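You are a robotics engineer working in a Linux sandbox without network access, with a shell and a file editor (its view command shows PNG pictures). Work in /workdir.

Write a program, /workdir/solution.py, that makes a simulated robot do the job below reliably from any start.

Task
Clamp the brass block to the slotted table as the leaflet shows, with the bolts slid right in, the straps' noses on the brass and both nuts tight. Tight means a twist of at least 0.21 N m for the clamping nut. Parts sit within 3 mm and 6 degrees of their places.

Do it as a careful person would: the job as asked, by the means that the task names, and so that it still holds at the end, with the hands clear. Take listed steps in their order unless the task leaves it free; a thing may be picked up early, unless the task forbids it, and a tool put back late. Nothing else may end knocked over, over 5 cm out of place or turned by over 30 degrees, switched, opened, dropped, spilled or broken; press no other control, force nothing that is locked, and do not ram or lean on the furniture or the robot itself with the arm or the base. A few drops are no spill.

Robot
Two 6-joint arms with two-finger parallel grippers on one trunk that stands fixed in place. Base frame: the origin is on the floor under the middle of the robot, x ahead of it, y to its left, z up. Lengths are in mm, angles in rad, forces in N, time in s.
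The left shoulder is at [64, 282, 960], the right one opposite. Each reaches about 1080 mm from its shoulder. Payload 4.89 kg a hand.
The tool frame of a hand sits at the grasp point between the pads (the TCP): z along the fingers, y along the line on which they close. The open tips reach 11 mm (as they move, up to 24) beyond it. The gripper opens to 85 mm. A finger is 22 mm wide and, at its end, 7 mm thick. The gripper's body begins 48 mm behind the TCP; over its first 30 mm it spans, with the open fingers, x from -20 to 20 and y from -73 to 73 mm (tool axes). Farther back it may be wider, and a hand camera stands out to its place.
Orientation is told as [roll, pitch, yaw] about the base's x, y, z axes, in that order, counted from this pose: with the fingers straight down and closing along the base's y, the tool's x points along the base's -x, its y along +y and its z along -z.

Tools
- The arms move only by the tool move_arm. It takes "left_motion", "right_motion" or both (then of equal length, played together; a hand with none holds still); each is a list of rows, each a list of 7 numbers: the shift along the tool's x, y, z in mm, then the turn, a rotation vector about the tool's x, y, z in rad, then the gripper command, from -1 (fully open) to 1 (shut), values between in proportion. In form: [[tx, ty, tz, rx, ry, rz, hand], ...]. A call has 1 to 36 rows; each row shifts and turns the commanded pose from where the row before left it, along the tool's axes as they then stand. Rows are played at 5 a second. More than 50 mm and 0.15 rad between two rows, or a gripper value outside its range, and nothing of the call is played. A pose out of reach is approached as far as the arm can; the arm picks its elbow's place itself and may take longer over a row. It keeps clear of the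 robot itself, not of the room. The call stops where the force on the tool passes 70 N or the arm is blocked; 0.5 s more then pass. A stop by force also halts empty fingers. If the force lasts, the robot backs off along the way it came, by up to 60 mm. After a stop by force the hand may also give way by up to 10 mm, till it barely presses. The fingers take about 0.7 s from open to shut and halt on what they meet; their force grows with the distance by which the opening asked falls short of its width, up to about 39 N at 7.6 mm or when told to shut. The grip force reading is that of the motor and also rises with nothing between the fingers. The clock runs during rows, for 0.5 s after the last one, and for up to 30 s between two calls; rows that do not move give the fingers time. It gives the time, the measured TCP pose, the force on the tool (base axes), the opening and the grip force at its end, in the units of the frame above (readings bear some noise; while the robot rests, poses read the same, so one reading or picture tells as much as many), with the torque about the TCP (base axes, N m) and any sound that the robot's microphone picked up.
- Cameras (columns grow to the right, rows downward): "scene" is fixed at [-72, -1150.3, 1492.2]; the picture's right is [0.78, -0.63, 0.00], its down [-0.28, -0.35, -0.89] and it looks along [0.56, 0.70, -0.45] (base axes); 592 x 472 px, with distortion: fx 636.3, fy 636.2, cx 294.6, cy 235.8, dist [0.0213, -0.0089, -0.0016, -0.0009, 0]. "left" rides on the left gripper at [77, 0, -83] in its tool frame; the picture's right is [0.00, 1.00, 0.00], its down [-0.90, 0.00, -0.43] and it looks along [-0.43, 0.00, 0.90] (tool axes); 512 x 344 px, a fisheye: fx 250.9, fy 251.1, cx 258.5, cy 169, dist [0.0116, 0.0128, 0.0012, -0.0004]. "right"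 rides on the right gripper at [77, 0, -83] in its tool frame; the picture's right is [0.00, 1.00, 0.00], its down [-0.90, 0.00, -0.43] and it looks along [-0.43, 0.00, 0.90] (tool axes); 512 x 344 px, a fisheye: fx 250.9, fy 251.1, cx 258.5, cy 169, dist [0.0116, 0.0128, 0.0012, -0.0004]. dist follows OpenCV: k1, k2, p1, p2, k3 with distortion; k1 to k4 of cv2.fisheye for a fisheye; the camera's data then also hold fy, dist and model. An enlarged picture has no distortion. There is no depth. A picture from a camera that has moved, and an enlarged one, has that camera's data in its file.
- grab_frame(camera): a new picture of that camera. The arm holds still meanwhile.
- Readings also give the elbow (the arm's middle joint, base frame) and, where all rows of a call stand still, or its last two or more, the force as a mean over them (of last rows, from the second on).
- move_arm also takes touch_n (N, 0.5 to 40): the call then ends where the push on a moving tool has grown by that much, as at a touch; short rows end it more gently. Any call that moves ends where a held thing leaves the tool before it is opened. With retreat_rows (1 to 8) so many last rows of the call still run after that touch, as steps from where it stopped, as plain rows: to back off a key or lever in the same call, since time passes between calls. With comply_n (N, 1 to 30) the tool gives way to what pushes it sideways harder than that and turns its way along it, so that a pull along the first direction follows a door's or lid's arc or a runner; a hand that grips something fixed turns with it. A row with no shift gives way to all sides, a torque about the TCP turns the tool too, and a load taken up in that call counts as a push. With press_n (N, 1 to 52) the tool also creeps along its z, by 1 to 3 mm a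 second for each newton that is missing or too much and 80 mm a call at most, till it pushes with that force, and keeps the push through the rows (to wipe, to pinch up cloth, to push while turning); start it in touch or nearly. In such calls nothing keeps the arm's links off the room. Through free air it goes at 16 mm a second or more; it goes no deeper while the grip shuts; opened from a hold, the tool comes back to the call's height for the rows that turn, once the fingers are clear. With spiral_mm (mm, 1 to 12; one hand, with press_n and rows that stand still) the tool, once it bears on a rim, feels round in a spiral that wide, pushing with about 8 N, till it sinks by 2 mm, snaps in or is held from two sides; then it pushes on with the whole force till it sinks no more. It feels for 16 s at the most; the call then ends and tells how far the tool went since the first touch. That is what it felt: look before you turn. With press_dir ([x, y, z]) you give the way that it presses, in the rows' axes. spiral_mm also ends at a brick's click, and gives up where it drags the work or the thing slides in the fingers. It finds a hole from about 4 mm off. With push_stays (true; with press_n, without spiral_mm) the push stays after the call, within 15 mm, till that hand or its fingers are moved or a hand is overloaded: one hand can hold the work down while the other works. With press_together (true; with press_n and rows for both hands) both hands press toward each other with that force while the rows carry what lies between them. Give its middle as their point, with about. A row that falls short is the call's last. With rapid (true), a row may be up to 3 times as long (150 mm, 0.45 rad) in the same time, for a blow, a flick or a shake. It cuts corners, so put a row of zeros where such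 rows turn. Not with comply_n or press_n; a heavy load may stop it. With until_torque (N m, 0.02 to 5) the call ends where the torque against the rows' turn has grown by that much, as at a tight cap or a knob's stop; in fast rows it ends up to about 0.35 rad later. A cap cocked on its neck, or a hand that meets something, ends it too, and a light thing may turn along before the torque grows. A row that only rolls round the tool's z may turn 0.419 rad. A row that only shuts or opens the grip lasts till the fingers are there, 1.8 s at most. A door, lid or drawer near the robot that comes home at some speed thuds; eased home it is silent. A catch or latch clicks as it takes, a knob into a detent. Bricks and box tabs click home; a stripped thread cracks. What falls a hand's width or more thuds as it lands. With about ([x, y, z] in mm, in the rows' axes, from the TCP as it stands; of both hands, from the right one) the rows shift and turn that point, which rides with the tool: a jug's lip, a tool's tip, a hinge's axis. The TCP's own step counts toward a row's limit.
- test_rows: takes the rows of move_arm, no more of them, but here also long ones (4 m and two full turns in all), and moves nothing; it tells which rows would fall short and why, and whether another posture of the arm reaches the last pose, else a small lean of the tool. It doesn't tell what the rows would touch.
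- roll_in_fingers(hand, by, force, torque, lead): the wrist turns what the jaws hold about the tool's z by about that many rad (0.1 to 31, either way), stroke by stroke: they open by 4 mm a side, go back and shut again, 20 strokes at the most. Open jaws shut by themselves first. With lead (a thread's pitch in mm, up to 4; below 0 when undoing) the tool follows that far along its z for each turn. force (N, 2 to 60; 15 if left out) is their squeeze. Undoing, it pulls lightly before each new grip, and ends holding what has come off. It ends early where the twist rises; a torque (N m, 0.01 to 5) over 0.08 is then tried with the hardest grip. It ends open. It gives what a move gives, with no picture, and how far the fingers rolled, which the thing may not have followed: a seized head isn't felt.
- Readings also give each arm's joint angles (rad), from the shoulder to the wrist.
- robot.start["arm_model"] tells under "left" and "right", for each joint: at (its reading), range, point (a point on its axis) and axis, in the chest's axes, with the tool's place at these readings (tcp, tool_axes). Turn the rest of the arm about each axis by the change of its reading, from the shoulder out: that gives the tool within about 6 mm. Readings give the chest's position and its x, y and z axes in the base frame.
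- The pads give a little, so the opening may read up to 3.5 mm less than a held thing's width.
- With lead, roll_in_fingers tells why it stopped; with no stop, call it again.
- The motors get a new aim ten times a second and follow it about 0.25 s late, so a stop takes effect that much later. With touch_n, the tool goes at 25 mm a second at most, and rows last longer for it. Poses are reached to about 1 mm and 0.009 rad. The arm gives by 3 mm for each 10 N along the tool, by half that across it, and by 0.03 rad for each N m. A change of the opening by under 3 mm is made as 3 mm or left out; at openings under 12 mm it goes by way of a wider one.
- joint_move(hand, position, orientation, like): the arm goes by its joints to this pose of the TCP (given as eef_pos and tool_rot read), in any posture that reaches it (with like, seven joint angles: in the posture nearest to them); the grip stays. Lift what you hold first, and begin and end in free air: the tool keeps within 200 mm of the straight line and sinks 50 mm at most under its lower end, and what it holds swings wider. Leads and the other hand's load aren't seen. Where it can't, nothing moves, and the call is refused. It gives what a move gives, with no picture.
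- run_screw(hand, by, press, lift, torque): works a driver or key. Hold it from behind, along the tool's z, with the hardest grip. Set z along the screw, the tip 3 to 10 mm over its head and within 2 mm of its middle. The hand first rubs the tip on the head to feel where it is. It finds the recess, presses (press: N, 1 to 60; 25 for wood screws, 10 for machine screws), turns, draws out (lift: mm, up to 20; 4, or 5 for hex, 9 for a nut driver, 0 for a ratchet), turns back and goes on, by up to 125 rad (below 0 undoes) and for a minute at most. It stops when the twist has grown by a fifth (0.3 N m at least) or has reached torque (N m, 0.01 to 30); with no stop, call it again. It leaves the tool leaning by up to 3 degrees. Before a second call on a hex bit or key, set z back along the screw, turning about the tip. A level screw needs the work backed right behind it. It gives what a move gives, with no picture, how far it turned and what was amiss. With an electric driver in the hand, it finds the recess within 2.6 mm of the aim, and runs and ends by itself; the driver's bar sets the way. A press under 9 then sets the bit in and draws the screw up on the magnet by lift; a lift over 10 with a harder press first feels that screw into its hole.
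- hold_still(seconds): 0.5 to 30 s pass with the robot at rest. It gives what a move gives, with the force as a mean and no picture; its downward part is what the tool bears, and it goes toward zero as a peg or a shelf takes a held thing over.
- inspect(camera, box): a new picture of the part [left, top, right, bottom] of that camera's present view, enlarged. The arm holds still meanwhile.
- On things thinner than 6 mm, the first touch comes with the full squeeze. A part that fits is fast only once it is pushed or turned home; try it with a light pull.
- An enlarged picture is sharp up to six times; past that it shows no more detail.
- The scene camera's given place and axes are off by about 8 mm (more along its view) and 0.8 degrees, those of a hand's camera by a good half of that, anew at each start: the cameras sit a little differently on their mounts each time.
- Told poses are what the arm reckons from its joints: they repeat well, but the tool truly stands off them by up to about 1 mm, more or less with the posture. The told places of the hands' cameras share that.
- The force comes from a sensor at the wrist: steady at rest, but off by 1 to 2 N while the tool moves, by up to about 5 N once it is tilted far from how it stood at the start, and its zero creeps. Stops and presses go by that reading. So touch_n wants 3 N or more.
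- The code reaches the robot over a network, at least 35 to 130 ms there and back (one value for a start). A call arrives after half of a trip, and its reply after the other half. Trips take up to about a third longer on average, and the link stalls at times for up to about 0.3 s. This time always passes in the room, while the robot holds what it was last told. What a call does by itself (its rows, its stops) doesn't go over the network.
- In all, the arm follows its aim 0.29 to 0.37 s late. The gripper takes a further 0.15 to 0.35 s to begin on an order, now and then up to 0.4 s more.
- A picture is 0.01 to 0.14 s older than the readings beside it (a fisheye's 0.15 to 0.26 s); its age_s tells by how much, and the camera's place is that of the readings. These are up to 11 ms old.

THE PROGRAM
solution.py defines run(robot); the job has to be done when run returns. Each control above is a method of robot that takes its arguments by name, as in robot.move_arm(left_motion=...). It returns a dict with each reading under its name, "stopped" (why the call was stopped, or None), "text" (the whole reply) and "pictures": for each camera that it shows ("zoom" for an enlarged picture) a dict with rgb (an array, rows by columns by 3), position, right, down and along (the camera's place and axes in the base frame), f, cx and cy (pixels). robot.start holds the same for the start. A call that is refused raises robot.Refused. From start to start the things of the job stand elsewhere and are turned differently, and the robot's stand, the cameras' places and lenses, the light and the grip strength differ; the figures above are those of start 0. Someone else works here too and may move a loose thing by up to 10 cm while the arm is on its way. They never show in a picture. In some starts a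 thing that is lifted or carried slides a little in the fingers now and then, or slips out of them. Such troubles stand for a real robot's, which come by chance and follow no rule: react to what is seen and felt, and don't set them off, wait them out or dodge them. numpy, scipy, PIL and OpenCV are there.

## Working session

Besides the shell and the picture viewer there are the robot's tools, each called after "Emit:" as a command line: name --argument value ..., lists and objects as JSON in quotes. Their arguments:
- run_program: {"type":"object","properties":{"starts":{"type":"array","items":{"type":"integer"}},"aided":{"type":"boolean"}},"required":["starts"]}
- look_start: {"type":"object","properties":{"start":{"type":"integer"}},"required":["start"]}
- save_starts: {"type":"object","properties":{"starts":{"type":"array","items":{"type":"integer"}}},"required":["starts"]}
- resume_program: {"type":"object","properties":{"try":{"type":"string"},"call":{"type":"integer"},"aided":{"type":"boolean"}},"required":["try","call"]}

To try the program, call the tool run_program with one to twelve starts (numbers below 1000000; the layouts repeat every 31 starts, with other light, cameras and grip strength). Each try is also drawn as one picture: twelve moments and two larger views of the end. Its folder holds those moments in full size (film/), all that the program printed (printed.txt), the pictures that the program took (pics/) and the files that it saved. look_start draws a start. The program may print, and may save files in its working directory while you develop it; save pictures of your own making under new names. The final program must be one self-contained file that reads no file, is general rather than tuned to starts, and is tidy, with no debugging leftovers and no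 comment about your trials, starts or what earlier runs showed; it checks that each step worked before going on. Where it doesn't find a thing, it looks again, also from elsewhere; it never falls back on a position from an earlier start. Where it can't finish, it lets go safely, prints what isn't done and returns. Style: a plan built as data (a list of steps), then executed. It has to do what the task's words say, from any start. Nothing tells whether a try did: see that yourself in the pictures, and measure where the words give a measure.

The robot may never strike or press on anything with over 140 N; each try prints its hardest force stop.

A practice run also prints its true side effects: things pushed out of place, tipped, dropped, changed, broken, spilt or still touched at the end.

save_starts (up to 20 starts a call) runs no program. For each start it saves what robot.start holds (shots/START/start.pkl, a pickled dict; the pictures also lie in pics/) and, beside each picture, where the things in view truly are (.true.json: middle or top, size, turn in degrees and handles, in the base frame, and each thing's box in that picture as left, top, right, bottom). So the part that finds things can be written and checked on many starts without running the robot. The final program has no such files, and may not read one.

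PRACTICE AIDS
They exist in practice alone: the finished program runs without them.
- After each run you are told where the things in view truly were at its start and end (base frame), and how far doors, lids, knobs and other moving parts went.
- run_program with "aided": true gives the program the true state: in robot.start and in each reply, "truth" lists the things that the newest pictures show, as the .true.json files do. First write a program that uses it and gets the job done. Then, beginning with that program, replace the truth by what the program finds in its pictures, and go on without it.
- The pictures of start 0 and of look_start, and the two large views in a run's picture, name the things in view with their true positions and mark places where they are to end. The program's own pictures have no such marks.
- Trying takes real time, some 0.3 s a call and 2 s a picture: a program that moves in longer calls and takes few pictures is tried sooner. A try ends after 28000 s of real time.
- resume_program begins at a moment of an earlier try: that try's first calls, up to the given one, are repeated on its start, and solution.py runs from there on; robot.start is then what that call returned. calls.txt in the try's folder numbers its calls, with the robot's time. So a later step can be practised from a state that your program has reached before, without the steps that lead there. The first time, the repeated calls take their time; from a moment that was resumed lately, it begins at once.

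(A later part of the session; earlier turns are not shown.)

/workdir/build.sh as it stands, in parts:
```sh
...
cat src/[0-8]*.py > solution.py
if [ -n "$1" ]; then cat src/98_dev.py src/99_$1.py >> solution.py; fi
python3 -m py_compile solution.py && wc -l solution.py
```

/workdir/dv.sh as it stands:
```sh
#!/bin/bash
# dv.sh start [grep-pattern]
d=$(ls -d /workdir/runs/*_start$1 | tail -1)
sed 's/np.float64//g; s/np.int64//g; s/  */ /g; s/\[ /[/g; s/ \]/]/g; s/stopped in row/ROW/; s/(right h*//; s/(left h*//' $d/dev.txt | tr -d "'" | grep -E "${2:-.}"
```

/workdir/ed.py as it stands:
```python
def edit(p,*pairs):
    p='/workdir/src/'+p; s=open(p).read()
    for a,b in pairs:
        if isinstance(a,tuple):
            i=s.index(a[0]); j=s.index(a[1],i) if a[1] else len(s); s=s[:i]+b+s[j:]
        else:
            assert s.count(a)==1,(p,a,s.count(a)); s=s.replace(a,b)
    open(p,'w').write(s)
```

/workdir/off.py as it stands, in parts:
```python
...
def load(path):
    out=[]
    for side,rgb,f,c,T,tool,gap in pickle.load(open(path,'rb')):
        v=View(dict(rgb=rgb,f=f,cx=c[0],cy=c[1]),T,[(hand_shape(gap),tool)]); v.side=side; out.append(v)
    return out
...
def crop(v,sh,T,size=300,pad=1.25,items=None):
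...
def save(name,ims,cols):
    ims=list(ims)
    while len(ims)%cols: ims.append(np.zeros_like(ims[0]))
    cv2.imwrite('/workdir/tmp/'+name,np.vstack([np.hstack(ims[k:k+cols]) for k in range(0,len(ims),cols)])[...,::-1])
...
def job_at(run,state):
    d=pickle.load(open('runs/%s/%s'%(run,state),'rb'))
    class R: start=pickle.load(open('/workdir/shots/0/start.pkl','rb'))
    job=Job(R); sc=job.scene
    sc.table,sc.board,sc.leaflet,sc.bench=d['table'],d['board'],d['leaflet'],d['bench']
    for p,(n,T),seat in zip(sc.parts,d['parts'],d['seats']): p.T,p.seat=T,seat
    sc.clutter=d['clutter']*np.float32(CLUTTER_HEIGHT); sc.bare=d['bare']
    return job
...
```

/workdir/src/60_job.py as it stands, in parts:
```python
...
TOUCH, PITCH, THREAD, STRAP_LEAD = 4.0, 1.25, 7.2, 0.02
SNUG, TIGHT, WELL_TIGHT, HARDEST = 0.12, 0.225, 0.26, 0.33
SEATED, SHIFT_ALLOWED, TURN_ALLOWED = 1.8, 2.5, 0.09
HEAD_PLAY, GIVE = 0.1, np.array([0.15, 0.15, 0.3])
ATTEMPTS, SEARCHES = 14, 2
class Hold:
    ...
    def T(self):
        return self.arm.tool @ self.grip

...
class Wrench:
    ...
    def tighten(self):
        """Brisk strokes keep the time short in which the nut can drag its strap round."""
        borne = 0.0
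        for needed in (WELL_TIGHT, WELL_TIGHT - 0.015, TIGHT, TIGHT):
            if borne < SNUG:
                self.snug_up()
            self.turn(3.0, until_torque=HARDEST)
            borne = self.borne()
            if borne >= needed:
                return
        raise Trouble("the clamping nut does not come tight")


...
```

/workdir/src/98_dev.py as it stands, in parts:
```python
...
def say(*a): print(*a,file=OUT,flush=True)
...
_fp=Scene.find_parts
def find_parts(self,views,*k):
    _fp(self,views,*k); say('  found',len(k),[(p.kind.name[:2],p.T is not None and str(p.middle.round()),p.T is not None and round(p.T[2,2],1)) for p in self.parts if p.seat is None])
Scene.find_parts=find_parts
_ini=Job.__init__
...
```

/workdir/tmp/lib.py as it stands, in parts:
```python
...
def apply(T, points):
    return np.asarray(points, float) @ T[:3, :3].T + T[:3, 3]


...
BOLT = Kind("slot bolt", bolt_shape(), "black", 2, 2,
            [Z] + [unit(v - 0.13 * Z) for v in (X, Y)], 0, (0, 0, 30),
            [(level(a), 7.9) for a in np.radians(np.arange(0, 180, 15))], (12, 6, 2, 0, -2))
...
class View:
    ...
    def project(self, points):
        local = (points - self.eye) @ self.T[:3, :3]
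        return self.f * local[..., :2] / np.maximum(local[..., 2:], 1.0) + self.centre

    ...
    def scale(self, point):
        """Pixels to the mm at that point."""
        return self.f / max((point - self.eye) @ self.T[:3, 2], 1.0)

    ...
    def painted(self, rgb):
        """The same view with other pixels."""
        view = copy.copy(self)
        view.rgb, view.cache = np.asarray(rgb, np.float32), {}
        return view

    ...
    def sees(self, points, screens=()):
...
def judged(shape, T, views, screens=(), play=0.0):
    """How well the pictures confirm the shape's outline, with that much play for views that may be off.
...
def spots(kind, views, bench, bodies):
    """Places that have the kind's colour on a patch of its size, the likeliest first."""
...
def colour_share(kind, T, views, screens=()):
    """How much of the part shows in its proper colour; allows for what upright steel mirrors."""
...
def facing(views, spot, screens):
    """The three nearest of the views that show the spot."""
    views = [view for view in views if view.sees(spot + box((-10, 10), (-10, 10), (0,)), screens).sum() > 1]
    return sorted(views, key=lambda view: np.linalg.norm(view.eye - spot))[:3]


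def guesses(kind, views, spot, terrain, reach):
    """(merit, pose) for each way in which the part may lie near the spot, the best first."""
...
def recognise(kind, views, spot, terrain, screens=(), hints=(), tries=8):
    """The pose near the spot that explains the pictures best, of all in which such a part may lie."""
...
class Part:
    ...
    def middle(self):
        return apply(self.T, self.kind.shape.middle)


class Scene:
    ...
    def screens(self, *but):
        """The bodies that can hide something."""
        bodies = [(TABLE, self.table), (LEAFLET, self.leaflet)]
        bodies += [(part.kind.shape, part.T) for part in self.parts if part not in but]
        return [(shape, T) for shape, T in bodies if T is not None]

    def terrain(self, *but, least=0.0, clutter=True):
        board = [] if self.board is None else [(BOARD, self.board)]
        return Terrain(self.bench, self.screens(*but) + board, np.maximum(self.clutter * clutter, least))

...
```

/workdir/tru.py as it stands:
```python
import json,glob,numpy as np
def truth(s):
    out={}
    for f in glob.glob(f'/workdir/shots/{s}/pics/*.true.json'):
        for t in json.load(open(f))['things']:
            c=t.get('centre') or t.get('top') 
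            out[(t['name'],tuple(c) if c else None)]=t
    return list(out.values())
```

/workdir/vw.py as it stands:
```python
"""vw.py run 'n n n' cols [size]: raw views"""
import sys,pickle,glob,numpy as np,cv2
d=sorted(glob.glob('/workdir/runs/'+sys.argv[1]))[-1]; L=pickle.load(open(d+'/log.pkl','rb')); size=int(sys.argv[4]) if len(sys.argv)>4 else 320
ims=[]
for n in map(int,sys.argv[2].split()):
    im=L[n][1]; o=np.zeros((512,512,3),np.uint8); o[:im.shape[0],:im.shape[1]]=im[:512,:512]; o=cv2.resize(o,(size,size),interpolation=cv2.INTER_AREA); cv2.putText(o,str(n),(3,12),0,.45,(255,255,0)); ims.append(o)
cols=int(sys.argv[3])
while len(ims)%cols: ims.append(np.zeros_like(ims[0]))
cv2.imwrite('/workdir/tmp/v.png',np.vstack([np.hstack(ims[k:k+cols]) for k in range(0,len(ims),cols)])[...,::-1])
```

```bash
cd /workdir && ./dv.sh 10 '^ swing .still: 2' | awk '{print $5}' | tr '\n' ' '; echo; ./dv.sh 10 '^ swing .still: 2' | head -5; grep -c . runs/029_start10/calls.txt; sed -n 660,668p runs/029_start10/calls.txt | cut -c1-200
```

```text
-0.02 -0.02 0.0 0.18 0.23 0.23 0.21 0.2 0.19 0.17 0.18 0.12 0.12 0.08 0.08 0.04 0.15 0.09 0.05 0.17 0.23 0.26 0.25 0.17 0.23 0.21 0.19 0.14 0.11 0.1 0.08 -0.03 -0.03 0.02 0.2 0.18 0.19 0.14 0.11 0.1 0.05 0.12 0.18 0.23 0.26 0.23 0.24 0.2 0.23 0.22 0.23 0.18 0.18 0.14 0.14 0.08 0.05 0.04 0.16 0.25 0.25 0.24 
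 swing {still: 2} 1.20 -0.02 [0.2 0.9 -1.5] grip 21.5 29.1
 swing {still: 2} -0.00 -0.02 [-0.8 1.5 -1.3] grip 22.2 29.6
 swing {still: 2} 0.10 0.0 [0.7 1. -1.9] grip 22.0 29.6
 swing {still: 2} 0.05 0.18 [1.6 0.4 -1.7] grip 22.0 28.8
 swing {still: 2} 0.09 0.23 [2.5 -0.5 -1.8] grip 21.3 29.1
969
660 1252.6 s move_arm
661 1254.0 s move_arm
662 1255.4 s move_arm
663 1256.8 s move_arm
664 1258.1 s move_arm
665 1259.5 s move_arm
666 1260.9 s move_arm
667 1262.3 s move_arm
668 1263.7 s move_arm
```

```bash
cd /workdir && python3 - <<'EOF'
from ed import edit
edit('60_job.py',
('0.12, 0.225, 0.26, 0.33','0.12, 0.225, 0.245, 0.33'),
('(WELL_TIGHT, WELL_TIGHT - 0.015, TIGHT, TIGHT)','(WELL_TIGHT, WELL_TIGHT - 0.01, TIGHT, TIGHT)'),
('HEAD_PLAY, GIVE = 0.1,','HEAD_PLAY, GIVE = 0.08,'))
EOF
./dv.sh 40 '^(==|!!| from_| any| resting| borne|cpu| found)' | cut -c1-330 | head -70
```

```text
 found 0 [(ne, [859. 139. 796.], (1.0)), (he, [895. -37. 803.], (1.0)), (he, [902. -136. 802.], (1.0)), (br, [772. 197. 794.], (1.0)), (st, [867. 42. 793.], (1.0)), (st, [797. 48. 793.], (1.0)), (cl, [791. -14. 794.], (1.0)), (cl, [791. -145. 795.], (1.0)), (sl, [835. -39. 817.], (1.0)), (sl, [837. -105. 817.], (1.0))]
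== slide the first bolt in call 63 t 116.3
 resting v18 0.76/0.69 at [836.2 -104.75 789.56] moved [0.04 0.02 0.] [-0. 0. -0.11]
 from_rest (0.0, right, final, [850. -266. 795.] up 1.0, slant 0, 7, 21)
== slide the second bolt in call 93 t 194.0
 resting v24 0.78/0.66 at [834.25 -38.84 789.55] moved [-0.03 -0.02 -0.01] [0. 0. 0.05]
 from_rest (2.1, right, final, [860. -365. 795.] up 1.0, slant 23, 7, 21)
!! DEVDROP slot bolt [849. -196. 927.]
!! TROUBLE dev drop call 115
== slide the second bolt in call 133 t 274.3
 found 0 [(ne, [859. 139. 796.], (1.0)), (he, [895. -37. 803.], (1.0)), (he, [902. -136. 802.], (1.0)), (br, [772. 197. 794.], (1.0)), (st, [867. 42. 793.], (1.0)), (st, [797. 48. 793.], (1.0)), (cl, [791. -14. 794.], (1.0)), (cl, [791. -145. 795.], (1.0)), (sl, False, False)]
 found 1 [(ne, [859. 139. 796.], (1.0)), (he, [895. -37. 803.], (1.0)), (he, [902. -136. 802.], (1.0)), (br, [772. 197. 794.], (1.0)), (st, [867. 42. 793.], (1.0)), (st, [797. 48. 793.], (1.0)), (cl, [791. -14. 794.], (1.0)), (cl, [791. -145. 795.], (1.0)), (sl, False, False)]
 found 0 [(ne, [858. 140. 796.], (1.0)), (he, [895. -36. 803.], (1.0)), (he, [919. -156. 794.], (-0.0)), (br, [771. 197. 794.], (1.0)), (st, [797. 49. 793.], (1.0)), (st, [867. 42. 793.], (1.0)), (cl, [791. -14. 794.], (1.0)), (cl, [792. -146. 795.], (1.0)), (sl, False, False)]
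 found 0 [(ne, [858. 140. 796.], (1.0)), (he, [895. -36. 803.], (1.0)), (he, [919. -156. 794.], (-0.0)), (br, [771. 197. 794.], (1.0)), (st, [797. 49. 793.], (1.0)), (st, [867. 42. 793.], (1.0)), (cl, [791. -14. 794.], (1.0)), (cl, [792. -146. 795.], (1.0)), (sl, False, False)]
 found 0 [(ne, [858. 140. 796.], (1.0)), (he, [895. -36. 803.], (1.0)), (he, [919. -156. 794.], (-0.0)), (br, [771. 197. 794.], (1.0)), (st, [797. 49. 793.], (1.0)), (st, [867. 42. 793.], (1.0)), (cl, [791. -14. 794.], (1.0)), (cl, [792. -146. 795.], (1.0)), (sl, False, False)]
 found 1 [(ne, [858. 140. 796.], (1.0)), (he, [895. -36. 803.], (1.0)), (he, [919. -156. 794.], (-0.0)), (br, [771. 197. 794.], (1.0)), (st, [797. 49. 793.], (1.0)), (st, [867. 42. 793.], (1.0)), (cl, [791. -14. 794.], (1.0)), (cl, [792. -146. 795.], (1.0)), (sl, False, False)]
 found 0 [(ne, [858. 140. 796.], (1.0)), (he, [895. -36. 803.], (1.0)), (he, [919. -156. 794.], (-0.0)), (br, [771. 197. 794.], (1.0)), (st, [797. 49. 793.], (1.0)), (st, [867. 42. 793.], (1.0)), (cl, [791. -14. 794.], (1.0)), (cl, [792. -146. 795.], (1.0)), (sl, False, False)]
 found 1 [(ne, [858. 140. 796.], (1.0)), (he, [895. -36. 803.], (1.0)), (he, [919. -156. 794.], (-0.0)), (br, [771. 197. 794.], (1.0)), (st, [797. 49. 793.], (1.0)), (st, [867. 42. 793.], (1.0)), (cl, [791. -14. 794.], (1.0)), (cl, [792. -146. 795.], (1.0)), (sl, False, False)]
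 found 0 [(ne, [858. 139. 795.], (1.0)), (he, [917. -156. 796.], (-0.0)), (he, [894. -37. 804.], (1.0)), (br, [771. 197. 794.], (1.0)), (st, [867. 42. 793.], (1.0)), (st, [796. 48. 793.], (1.0)), (cl, [790. -15. 795.], (1.0)), (cl, [791. -146. 796.], (1.0)), (sl, [1072. -600. 810.], (1.0))]
 found 0 [(ne, [858. 139. 795.], (1.0)), (he, [917. -156. 796.], (-0.0)), (he, [894. -37. 804.], (1.0)), (br, [771. 197. 794.], (1.0)), (st, [867. 42. 793.], (1.0)), (st, [796. 48. 793.], (1.0)), (cl, [790. -15. 795.], (1.0)), (cl, [791. -146. 796.], (1.0)), (sl, [1072. -600. 810.], (1.0))]
!! TROUBLE the slot bolt is not where it was call 242
== slide the second bolt in call 242 t 636.5
 found 0 [(ne, [858. 139. 795.], (1.0)), (he, [917. -156. 796.], (-0.0)), (he, [894. -37. 804.], (1.0)), (br, [771. 197. 794.], (1.0)), (st, [867. 42. 793.], (1.0)), (st, [796. 48. 793.], (1.0)), (cl, [790. -15. 795.], (1.0)), (cl, [791. -146. 796.], (1.0)), (sl, False, False)]
 found 1 [(ne, [858. 139. 795.], (1.0)), (he, [917. -156. 796.], (-0.0)), (he, [894. -37. 804.], (1.0)), (br, [771. 197. 794.], (1.0)), (st, [867. 42. 793.], (1.0)), (st, [796. 48. 793.], (1.0)), (cl, [790. -15. 795.], (1.0)), (cl, [791. -146. 796.], (1.0)), (sl, False, False)]
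 found 0 [(ne, [858. 139. 796.], (1.0)), (he, [918. -156. 795.], (-0.0)), (he, [895. -37. 804.], (1.0)), (br, [772. 197. 794.], (1.0)), (st, [797. 49. 793.], (1.0)), (st, [867. 42. 793.], (1.0)), (cl, [791. -14. 794.], (1.0)), (cl, [791. -146. 795.], (1.0)), (sl, False, False)]
 found 0 [(ne, [858. 139. 796.], (1.0)), (he, [918. -156. 795.], (-0.0)), (he, [895. -37. 804.], (1.0)), (br, [772. 197. 794.], (1.0)), (st, [797. 49. 793.], (1.0)), (st, [867. 42. 793.], (1.0)), (cl, [791. -14. 794.], (1.0)), (cl, [791. -146. 795.], (1.0)), (sl, False, False)]
 found 0 [(ne, [858. 139. 796.], (1.0)), (he, [918. -156. 795.], (-0.0)), (he, [895. -37. 804.], (1.0)), (br, [772. 197. 794.], (1.0)), (st, [797. 49. 793.], (1.0)), (st, [867. 42. 793.], (1.0)), (cl, [791. -14. 794.], (1.0)), (cl, [791. -146. 795.], (1.0)), (sl, False, False)]
 found 1 [(ne, [858. 139. 796.], (1.0)), (he, [918. -156. 795.], (-0.0)), (he, [895. -37. 804.], (1.0)), (br, [772. 197. 794.], (1.0)), (st, [797. 49. 793.], (1.0)), (st, [867. 42. 793.], (1.0)), (cl, [791. -14. 794.], (1.0)), (cl, [791. -146. 795.], (1.0)), (sl, False, False)]
 found 0 [(ne, [858. 139. 796.], (1.0)), (he, [918. -156. 795.], (-0.0)), (he, [895. -37. 804.], (1.0)), (br, [772. 197. 794.], (1.0)), (st, [797. 49. 793.], (1.0)), (st, [867. 42. 793.], (1.0)), (cl, [791. -14. 794.], (1.0)), (cl, [791. -146. 795.], (1.0)), (sl, False, False)]
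 found 1 [(ne, [858. 139. 796.], (1.0)), (he, [918. -156. 795.], (-0.0)), (he, [895. -37. 804.], (1.0)), (br, [772. 197. 794.], (1.0)), (st, [797. 49. 793.], (1.0)), (st, [867. 42. 793.], (1.0)), (cl, [791. -14. 794.], (1.0)), (cl, [791. -146. 795.], (1.0)), (sl, False, False)]
 found 0 [(ne, [858. 139. 795.], (1.0)), (he, [894. -37. 805.], (1.0)), (he, [917. -156. 796.], (-0.0)), (br, [771. 197. 794.], (1.0)), (st, [866. 42. 795.], (1.0)), (st, [797. 48. 793.], (1.0)), (cl, [791. -145. 796.], (1.0)), (cl, [791. -14. 795.], (1.0)), (sl, [1071. -598. 810.], (1.0))]
 found 0 [(ne, [858. 139. 795.], (1.0)), (he, [894. -37. 805.], (1.0)), (he, [917. -156. 796.], (-0.0)), (br, [771. 197. 794.], (1.0)), (st, [866. 42. 795.], (1.0)), (st, [797. 48. 793.], (1.0)), (cl, [791. -145. 796.], (1.0)), (cl, [791. -14. 795.], (1.0)), (sl, [1071. -598. 810.], (1.0))]
!! TROUBLE the slot bolt is not where it was call 350
== slide the second bolt in call 350 t 996.3
 found 0 [(ne, [858. 139. 795.], (1.0)), (he, [894. -37. 805.], (1.0)), (he, [917. -156. 796.], (-0.0)), (br, [771. 197. 794.], (1.0)), (st, [866. 42. 795.], (1.0)), (st, [797. 48. 793.], (1.0)), (cl, [791. -145. 796.], (1.0)), (cl, [791. -14. 795.], (1.0)), (sl, False, False)]
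 found 1 [(ne, [858. 139. 795.], (1.0)), (he, [894. -37. 805.], (1.0)), (he, [917. -156. 796.], (-0.0)), (br, [771. 197. 794.], (1.0)), (st, [866. 42. 795.], (1.0)), (st, [797. 48. 793.], (1.0)), (cl, [791. -145. 796.], (1.0)), (cl, [791. -14. 795.], (1.0)), (sl, False, False)]
 found 0 [(ne, [858. 139. 796.], (1.0)), (he, [918. -156. 795.], (-0.0)), (he, [895. -37. 804.], (1.0)), (br, [772. 197. 794.], (1.0)), (st, [797. 49. 793.], (1.0)), (st, [867. 42. 793.], (1.0)), (cl, [791. -14. 794.], (1.0)), (cl, [791. -146. 795.], (1.0)), (sl, False, False)]
 found 0 [(ne, [858. 139. 796.], (1.0)), (he, [918. -156. 795.], (-0.0)), (he, [895. -37. 804.], (1.0)), (br, [772. 197. 794.], (1.0)), (st, [797. 49. 793.], (1.0)), (st, [867. 42. 793.], (1.0)), (cl, [791. -14. 794.], (1.0)), (cl, [791. -146. 795.], (1.0)), (sl, False, False)]
 found 0 [(ne, [858. 139. 796.], (1.0)), (he, [918. -156. 795.], (-0.0)), (he, [895. -37. 804.], (1.0)), (br, [772. 197. 794.], (1.0)), (st, [797. 49. 793.], (1.0)), (st, [867. 42. 793.], (1.0)), (cl, [791. -14. 794.], (1.0)), (cl, [791. -146. 795.], (1.0)), (sl, False, False)]
 found 1 [(ne, [858. 139. 796.], (1.0)), (he, [918. -156. 795.], (-0.0)), (he, [895. -37. 804.], (1.0)), (br, [772. 197. 794.], (1.0)), (st, [797. 49. 793.], (1.0)), (st, [867. 42. 793.], (1.0)), (cl, [791. -14. 794.], (1.0)), (cl, [791. -146. 795.], (1.0)), (sl, False, False)]
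 found 0 [(ne, [858. 139. 796.], (1.0)), (he, [918. -156. 795.], (-0.0)), (he, [895. -37. 804.], (1.0)), (br, [772. 197. 794.], (1.0)), (st, [797. 49. 793.], (1.0)), (st, [867. 42. 793.], (1.0)), (cl, [791. -14. 794.], (1.0)), (cl, [791. -146. 795.], (1.0)), (sl, False, False)]
 found 1 [(ne, [858. 139. 796.], (1.0)), (he, [918. -156. 795.], (-0.0)), (he, [895. -37. 804.], (1.0)), (br, [772. 197. 794.], (1.0)), (st, [797. 49. 793.], (1.0)), (st, [867. 42. 793.], (1.0)), (cl, [791. -14. 794.], (1.0)), (cl, [791. -146. 795.], (1.0)), (sl, False, False)]
 found 0 [(ne, [858. 139. 795.], (1.0)), (he, [917. -156. 796.], (-0.0)), (he, [894. -37. 804.], (1.0)), (br, [771. 197. 794.], (1.0)), (st, [867. 42. 793.], (1.0)), (st, [796. 48. 793.], (1.0)), (cl, [790. -14. 796.], (1.0)), (cl, [791. -146. 795.], (1.0)), (sl, False, False)]
 found 0 [(ne, [858. 139. 795.], (1.0)), (he, [917. -156. 796.], (-0.0)), (he, [894. -37. 804.], (1.0)), (br, [771. 197. 794.], (1.0)), (st, [867. 42. 793.], (1.0)), (st, [796. 48. 793.], (1.0)), (cl, [790. -14. 796.], (1.0)), (cl, [791. -146. 795.], (1.0)), (sl, False, False)]
!! TROUBLE no slot bolt is to be seen call 455
== slide the second bolt in call 455 t 1337.7
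 found 0 [(ne, [858. 139. 795.], (1.0)), (he, [917. -156. 796.], (-0.0)), (he, [894. -37. 804.], (1.0)), (br, [771. 197. 794.], (1.0)), (st, [867. 42. 793.], (1.0)), (st, [796. 48. 793.], (1.0)), (cl, [790. -14. 796.], (1.0)), (cl, [791. -146. 795.], (1.0)), (sl, False, False)]
 found 1 [(ne, [858. 139. 795.], (1.0)), (he, [917. -156. 796.], (-0.0)), (he, [894. -37. 804.], (1.0)), (br, [771. 197. 794.], (1.0)), (st, [867. 42. 793.], (1.0)), (st, [796. 48. 793.], (1.0)), (cl, [790. -14. 796.], (1.0)), (cl, [791. -146. 795.], (1.0)), (sl, False, False)]
 found 0 [(ne, [858. 139. 796.], (1.0)), (he, False, False), (he, [918. -156. 796.], (-0.0)), (br, [771. 197. 795.], (1.0)), (st, [867. 42. 793.], (1.0)), (st, [796. 49. 793.], (1.0)), (cl, [791. -14. 794.], (1.0)), (cl, [791. -145. 795.], (1.0)), (sl, False, False)]
 found 0 [(ne, [858. 139. 796.], (1.0)), (he, False, False), (he, [918. -156. 796.], (-0.0)), (br, [771. 197. 795.], (1.0)), (st, [867. 42. 793.], (1.0)), (st, [796. 49. 793.], (1.0)), (cl, [791. -14. 794.], (1.0)), (cl, [791. -145. 795.], (1.0)), (sl, False, False)]
 found 0 [(ne, [858. 139. 796.], (1.0)), (he, False, False), (he, [918. -156. 796.], (-0.0)), (br, [771. 197. 795.], (1.0)), (st, [867. 42. 793.], (1.0)), (st, [796. 49. 793.], (1.0)), (cl, [791. -14. 794.], (1.0)), (cl, [791. -145. 795.], (1.0)), (sl, False, False)]
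 found 1 [(ne, [858. 139. 796.], (1.0)), (he, False, False), (he, [918. -156. 796.], (-0.0)), (br, [771. 197. 795.], (1.0)), (st, [867. 42. 793.], (1.0)), (st, [796. 49. 793.], (1.0)), (cl, [791. -14. 794.], (1.0)), (cl, [791. -145. 795.], (1.0)), (sl, False, False)]
 found 0 [(ne, [858. 139. 796.], (1.0)), (he, [894. -37. 805.], (1.0)), (he, [918. -156. 796.], (-0.0)), (br, [771. 197. 795.], (1.0)), (st, [867. 42. 793.], (1.0)), (st, [796. 49. 793.], (1.0)), (cl, [791. -14. 794.], (1.0)), (cl, [791. -145. 795.], (1.0)), (sl, False, False)]
 found 1 [(ne, [858. 139. 796.], (1.0)), (he, [894. -37. 805.], (1.0)), (he, [918. -156. 796.], (-0.0)), (br, [771. 197. 795.], (1.0)), (st, [867. 42. 793.], (1.0)), (st, [796. 49. 793.], (1.0)), (cl, [791. -14. 794.], (1.0)), (cl, [791. -145. 795.], (1.0)), (sl, False, False)]
 found 0 [(ne, [858. 139. 795.], (1.0)), (he, [917. -156. 796.], (0.0)), (he, [894. -37. 805.], (1.0)), (br, [771. 197. 794.], (1.0)), (st, [797. 49. 794.], (1.0)), (st, [867. 42. 794.], (1.0)), (cl, [791. -15. 795.], (1.0)), (cl, [791. -146. 796.], (1.0)), (sl, False, False)]
 found 0 [(ne, [858. 139. 795.], (1.0)), (he, [917. -156. 796.], (0.0)), (he, [894. -37. 805.], (1.0)), (br, [771. 197. 794.], (1.0)), (st, [797. 49. 794.], (1.0)), (st, [867. 42. 794.], (1.0)), (cl, [791. -15. 795.], (1.0)), (cl, [791. -146. 796.], (1.0)), (sl, False, False)]
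!! TROUBLE no slot bolt is to be seen call 560
== slide the second bolt in call 560 t 1696.5
!! TROUBLE no slot bolt is to be seen call 560
== slide the second bolt in call 560 t 1696.5
!! TROUBLE no slot bolt is to be seen call 560
== slide the second bolt in call 560 t 1696.5
!! TROUBLE no slot bolt is to be seen call 560
== slide the second bolt in call 560 t 1696.5
!! TROUBLE no slot bolt is to be seen call 560
== slide the second bolt in call 560 t 1696.5
!! TROUBLE no slot bolt is to be seen call 560
== slide the second bolt in call 560 t 1696.5
!! TROUBLE no slot bolt is to be seen call 560
== slide the second bolt in call 560 t 1696.5
```

```bash
cd /workdir && python3 - <<'EOF'
from ed import edit
edit('98_dev.py',(("    _fp(self,views,*k); say(","Scene.find_parts=find_parts"),'''    was=[p for p in self.parts if p.T is None]; t=time.process_time(); _fp(self,views,*k)
    say('  found',len(k),'v%d-%d'%(views[0].n,views[-1].n) if views else '','%.0fs'%(time.process_time()-t),' '.join(p.kind.name[:2]+('-' if p.T is None else '%d,%d'%tuple(p.middle[:2])+('' if p.T[2,2]>.95 else '/%.1f'%p.T[2,2])) for p in was))
'''))
EOF
cat > t10.py <<'EOF'
from off import *
V=load('runs/026_start40/log.pkl'); job=job_at('026_start40','state133.pkl'); sc=job.scene
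p=np.array([866,-105,797.])
ims=[]
for n,v in enumerate(V[:62]):
    if n>=33 and v.sees(p[None])[0]:
        c=v.project(p[None])[0]; r=50*v.scale(p); k=256/(2*r); M=np.array([[k,0,128-k*c[0]],[0,k,128-k*c[1]]])
        im=cv2.warpAffine(np.clip(v.rgb,0,255).astype(np.uint8),M,(256,256),flags=cv2.INTER_CUBIC); cv2.putText(im,'%d %.1f'%(n,v.scale(p)),(3,12),0,.45,(255,255,0)); ims.append(im)
save('a.png',ims[:15],5)
EOF
python3 t10.py
```

```text
(no output)
```

View /workdir/tmp/a.png

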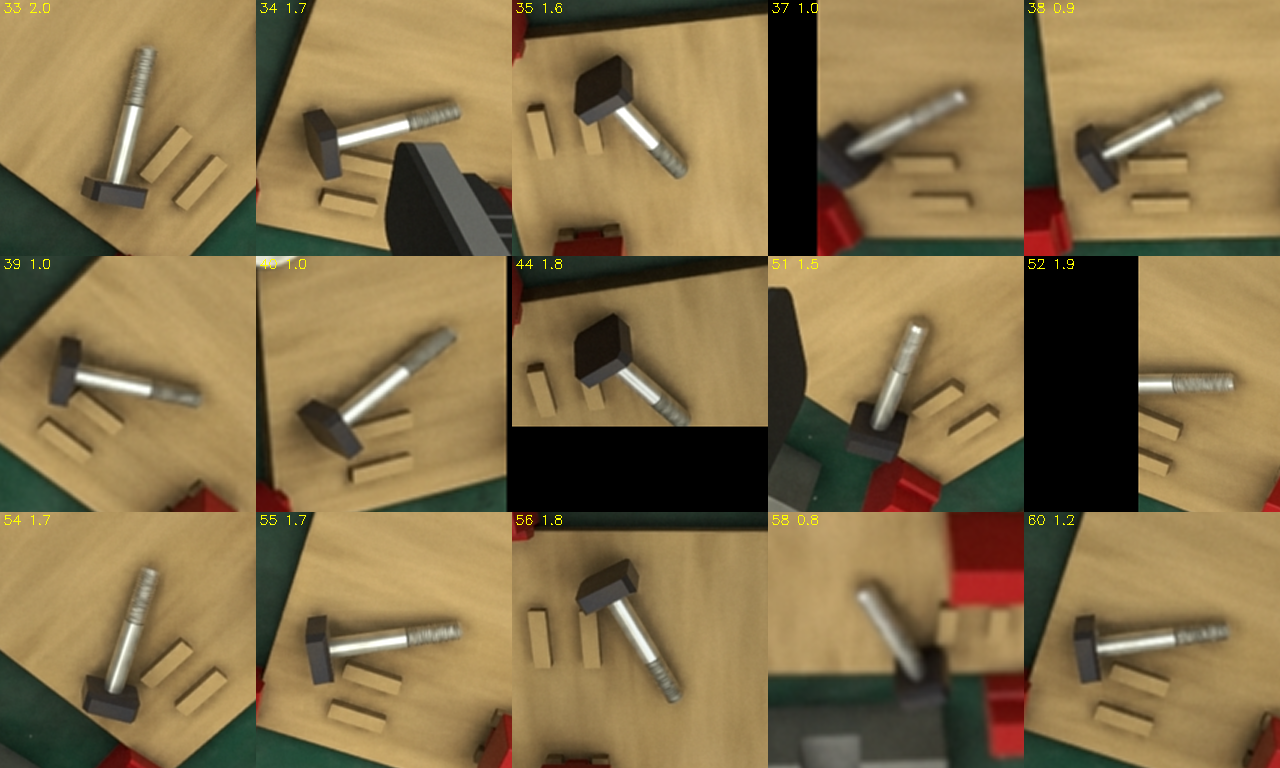

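```bash
cd /workdir && cat > t10.py <<'EOF'
from off import *
V=load('runs/026_start40/log.pkl'); job=job_at('026_start40','state133.pkl'); sc=job.scene
d=pickle.load(open('runs/026_start40/state133.pkl','rb'))
V=[v.painted(v.rgb*d['gains'][v.side=='left']) for v in V]
p=np.array([866,-105,797.]); ims=[]
for idx in ((33,34,35),(37,38,39,40),(54,55,56)):
    views=[V[i] for i in idx]; screens=sc.screens(); terrain=sc.terrain(*[q for q in sc.parts if q.seat is None],clutter=False)
    S=[s for s in spots(BOLT,views,sc.bench,screens[1:]) if np.linalg.norm(s-p)<45]; print(S)
    for s in S[:1]:
        g=guesses(BOLT,facing(views,s,screens),s,terrain,8.)
        print([(round(m),T[:3,2].round(1)) for m,T in g[:5]])
        f=recognise(BOLT,views,s,terrain,screens); print(f.score,f.weakest,f.merit,f.T[:3,2],apply(f.T,BOLT.shape.middle),colour_share(BOLT,f.T,views,screens), judged(BOLT.shape,f.T,views[:3],screens)[1:])
        ims+=[crop(v,BOLT.shape,f.T,300) for v in views[:3]]
save('a.png',ims,3)
EOF
python3 t10.py
```

```text
[array([ 882.  , -122.  ,  794.56])]
[(159, array([-0.5,  0.9, -0.1])), (148, array([-0.5,  0.9, -0.1])), (126, array([-0.4,  0.9, -0.1])), (121, array([-0.4,  0.9, -0.1])), (104, array([-0.6,  0.8, -0.1]))]
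0.4086693985557485 0.09793553154018192 230.8255475368267 [-0.46  0.88 -0.14] [ 865.62 -104.35  797.23] 0.4077828 (np.float64(0.7188817190609126), np.float64(0.09793553154018192), np.float64(230.8255475368267))
[array([ 882.  , -126.  ,  794.56])]
[(58, array([-0.5,  0.9, -0.1])), (53, array([-0.5,  0.9, -0.1])), (40, array([-0.4,  0.9, -0.1])), (39, array([-0.4,  0.9, -0.1])), (35, array([-0.6,  0.8, -0.1]))]
0.27813090442786637 0.04791066807338972 150.35807767536494 [-0.49  0.86 -0.15] [ 865.68 -104.73  794.99] 0.3532276 (np.float64(0.5192105324361994), np.float64(0.037361485817205956), np.float64(122.90474122431877))
[array([ 882.  , -128.  ,  794.56])]
[(170, array([-0.5,  0.9, -0.1])), (157, array([-0.5,  0.9, -0.1])), (135, array([-0.4,  0.9, -0.1])), (122, array([-0.4,  0.9, -0.1])), (106, array([-0.6,  0.8, -0.1]))]
0.35951615796255665 0.12769595919421692 181.03560568128177 [-0.49  0.86 -0.15] [ 864.56 -104.71  797.02] 0.5415472 (np.float64(0.5884117096825555), np.float64(0.12769595919421692), np.float64(181.03560568128177))
```

View /workdir/tmp/a.png

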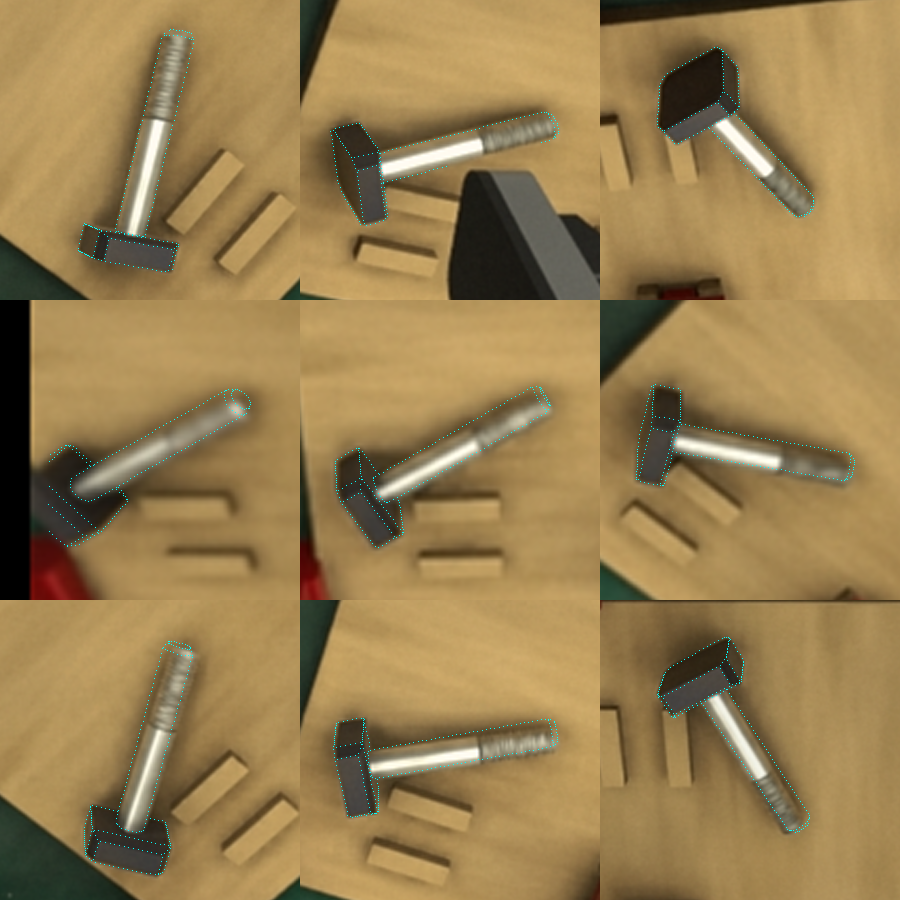

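```bash
cd /workdir && ./dv.sh 39 '^(==|!!| from_| any| resting| review)' | cut -c1-150 | sed -n '/call 4[6-9][0-9]/,$p' | head -40; grep -h "Trying" runs/0{1[4-9],2[0-57]}*/printed.txt | grep -E "fingers|left the tool" | cut -c1-110 | sort | uniq -c
```

```text
== lay the first strap on call 478 t 988.7
 resting v102 0.62/0.50 at [827.51 157.33 788.94] moved [-0.25 -0.02 -0.] [-0. -0. -0.06]
 from_rest (3.4, right, final, [780. -153. 831.] up 1.0, slant 23, 24, 38)
!! DEVDROP strap clamp [790. -91. 942.]
!! TROUBLE dev drop call 504
 review v105 0.90/0.83 at [771.89 -202.12 805.93] moved [-0.63 0.2 -0.] [0. 0. 0.03]
 review v106 0.89/0.50 at [772.12 -202.06 805.93] moved [-0.39 0.25 -0.] [-0. 0. 0.1]
 review v107 0.91/0.50 at [771.86 -202.06 805.93] moved [-0.65 0.26 -0.] [-0. -0. 0.1]
 review v108 0.92/0.50 at [772. -202.15 805.93] moved [-0.52 0.17 -0.] [0. 0. 0.07]
 review v109 0.94/0.50 at [771.97 -202.38 805.93] moved [-0.54 -0.06 -0.] [0. 0. 0.05]
 review v110 0.94/0.80 at [771.95 -202.19 805.93] moved [-0.56 0.13 -0.] [0. 0. 0.06]
 review v105 0.72/0.35 at [780.12 -152.75 794.23] moved [0. 0.19 -0.] [-0. -0. -0.09]
 review v105 0.75/0.59 at [763.82 -251.54 794.23] moved [-0.03 0.04 -0.] [-0. -0. -0.56]
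 review v105 0.89/0.81 at [772.48 -202.51 805.97] moved [0. -0.01 0.01] [0. 0. -0.01]
 review v105 0.91/0.82 at [772.64 -201.9 823.54] moved [0. -0.01 0.] [-0. 0. -0.01]
 review v105 0.17/0.07 at [786.07 -122.26 805.93] moved [0.27 0.12 -0.] [-0. -0. 2.5]
 review v105 0.88/0.72 at [759.44 -282.31 805.93] moved [0.35 0.02 0.] [-0. -0. 0.18]
== stand the first heel block at its marks call 522 t 1085.3
!! TROUBLE the heel block is not where it was call 534
== stand the first heel block at its marks call 534 t 1107.8
 resting v130 0.79/0.66 at [782.51 -138.07 805.93] moved [0.02 -0.14 0.] [-0. 0. -0.18]
 from_rest (0.8, right, final, [786. -121. 806.] up 1.0, slant 0, 30, 44)
== lay the first strap on call 610 t 1302.9
 resting v136 0.78/0.70 at [838.94 -63.37 783.96] moved [0.08 0.02 0.01] [-0.1 0.08 0.01]
 from_rest None
 from_rest None
 anyhow None
 anyhow None
 resting v140 0.74/0.59 at [757.07 156.89 788.95] moved [0.19 0.06 0.] [-0. 0. 0.06]
 from_rest (1.1, right, final, [779. -153. 831.] up 1.0, slant 8, 24, 38)
== lay the second strap on call 651 t 1375.1
 resting v146 0.76/0.66 at [838.89 -63.34 784.04] moved [0.08 0.09 0.01] [-0.05 0.34 0.11]
 from_rest None
 from_rest None
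 anyhow None
 anyhow None
!! TROUBLE no strap clamp can be gripped where it lies call 663
== lay the second strap on call 664 t 1402.4
 resting v150 0.77/0.68 at [838.9 -63.37 784.15] moved [0.02 0.01 0.] [0.02 0.04 0.01]
 from_rest None
      1 Trying again to screw the first nut tight: the clamping nut is not in the fingers.
      2 Trying again to screw the first nut tight: the right arm was stopped on its way (stopped in row 6 (right hand)
      1 Trying again to screw the second nut tight: the clamping nut is not in the fingers.
      1 Trying again to screw the second nut tight: the right arm was stopped on its way (stopped in row 15 (right han
      2 Trying again to screw the second nut tight: the right arm was stopped on its way (stopped in row 8 (right hand
      1 Trying again to stand the first heel block at its marks: the right arm was stopped on its way (stopped in row 
      1 Trying again to stand the second heel block at its marks: the heel block has slid too far in the fingers.
      1 Trying again to stand the second heel block at its marks: the right arm was stopped on its way (stopped in row
```

```bash
cd /workdir && python3 vw.py '026_start39' '136 137 138' 3 400; ls runs/026_start39 | grep state | tr '\n' ' '
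```

```text
state127.pkl state158.pkl state188.pkl state220.pkl state263.pkl state301.pkl state342.pkl state383.pkl state416.pkl state446.pkl state478.pkl state522.pkl state534.pkl state610.pkl state63.pkl state651.pkl state664.pkl state677.pkl state690.pkl state703.pkl state716.pkl state729.pkl state742.pkl state755.pkl state768.pkl state781.pkl state794.pkl state807.pkl state820.pkl state86.pkl 
```

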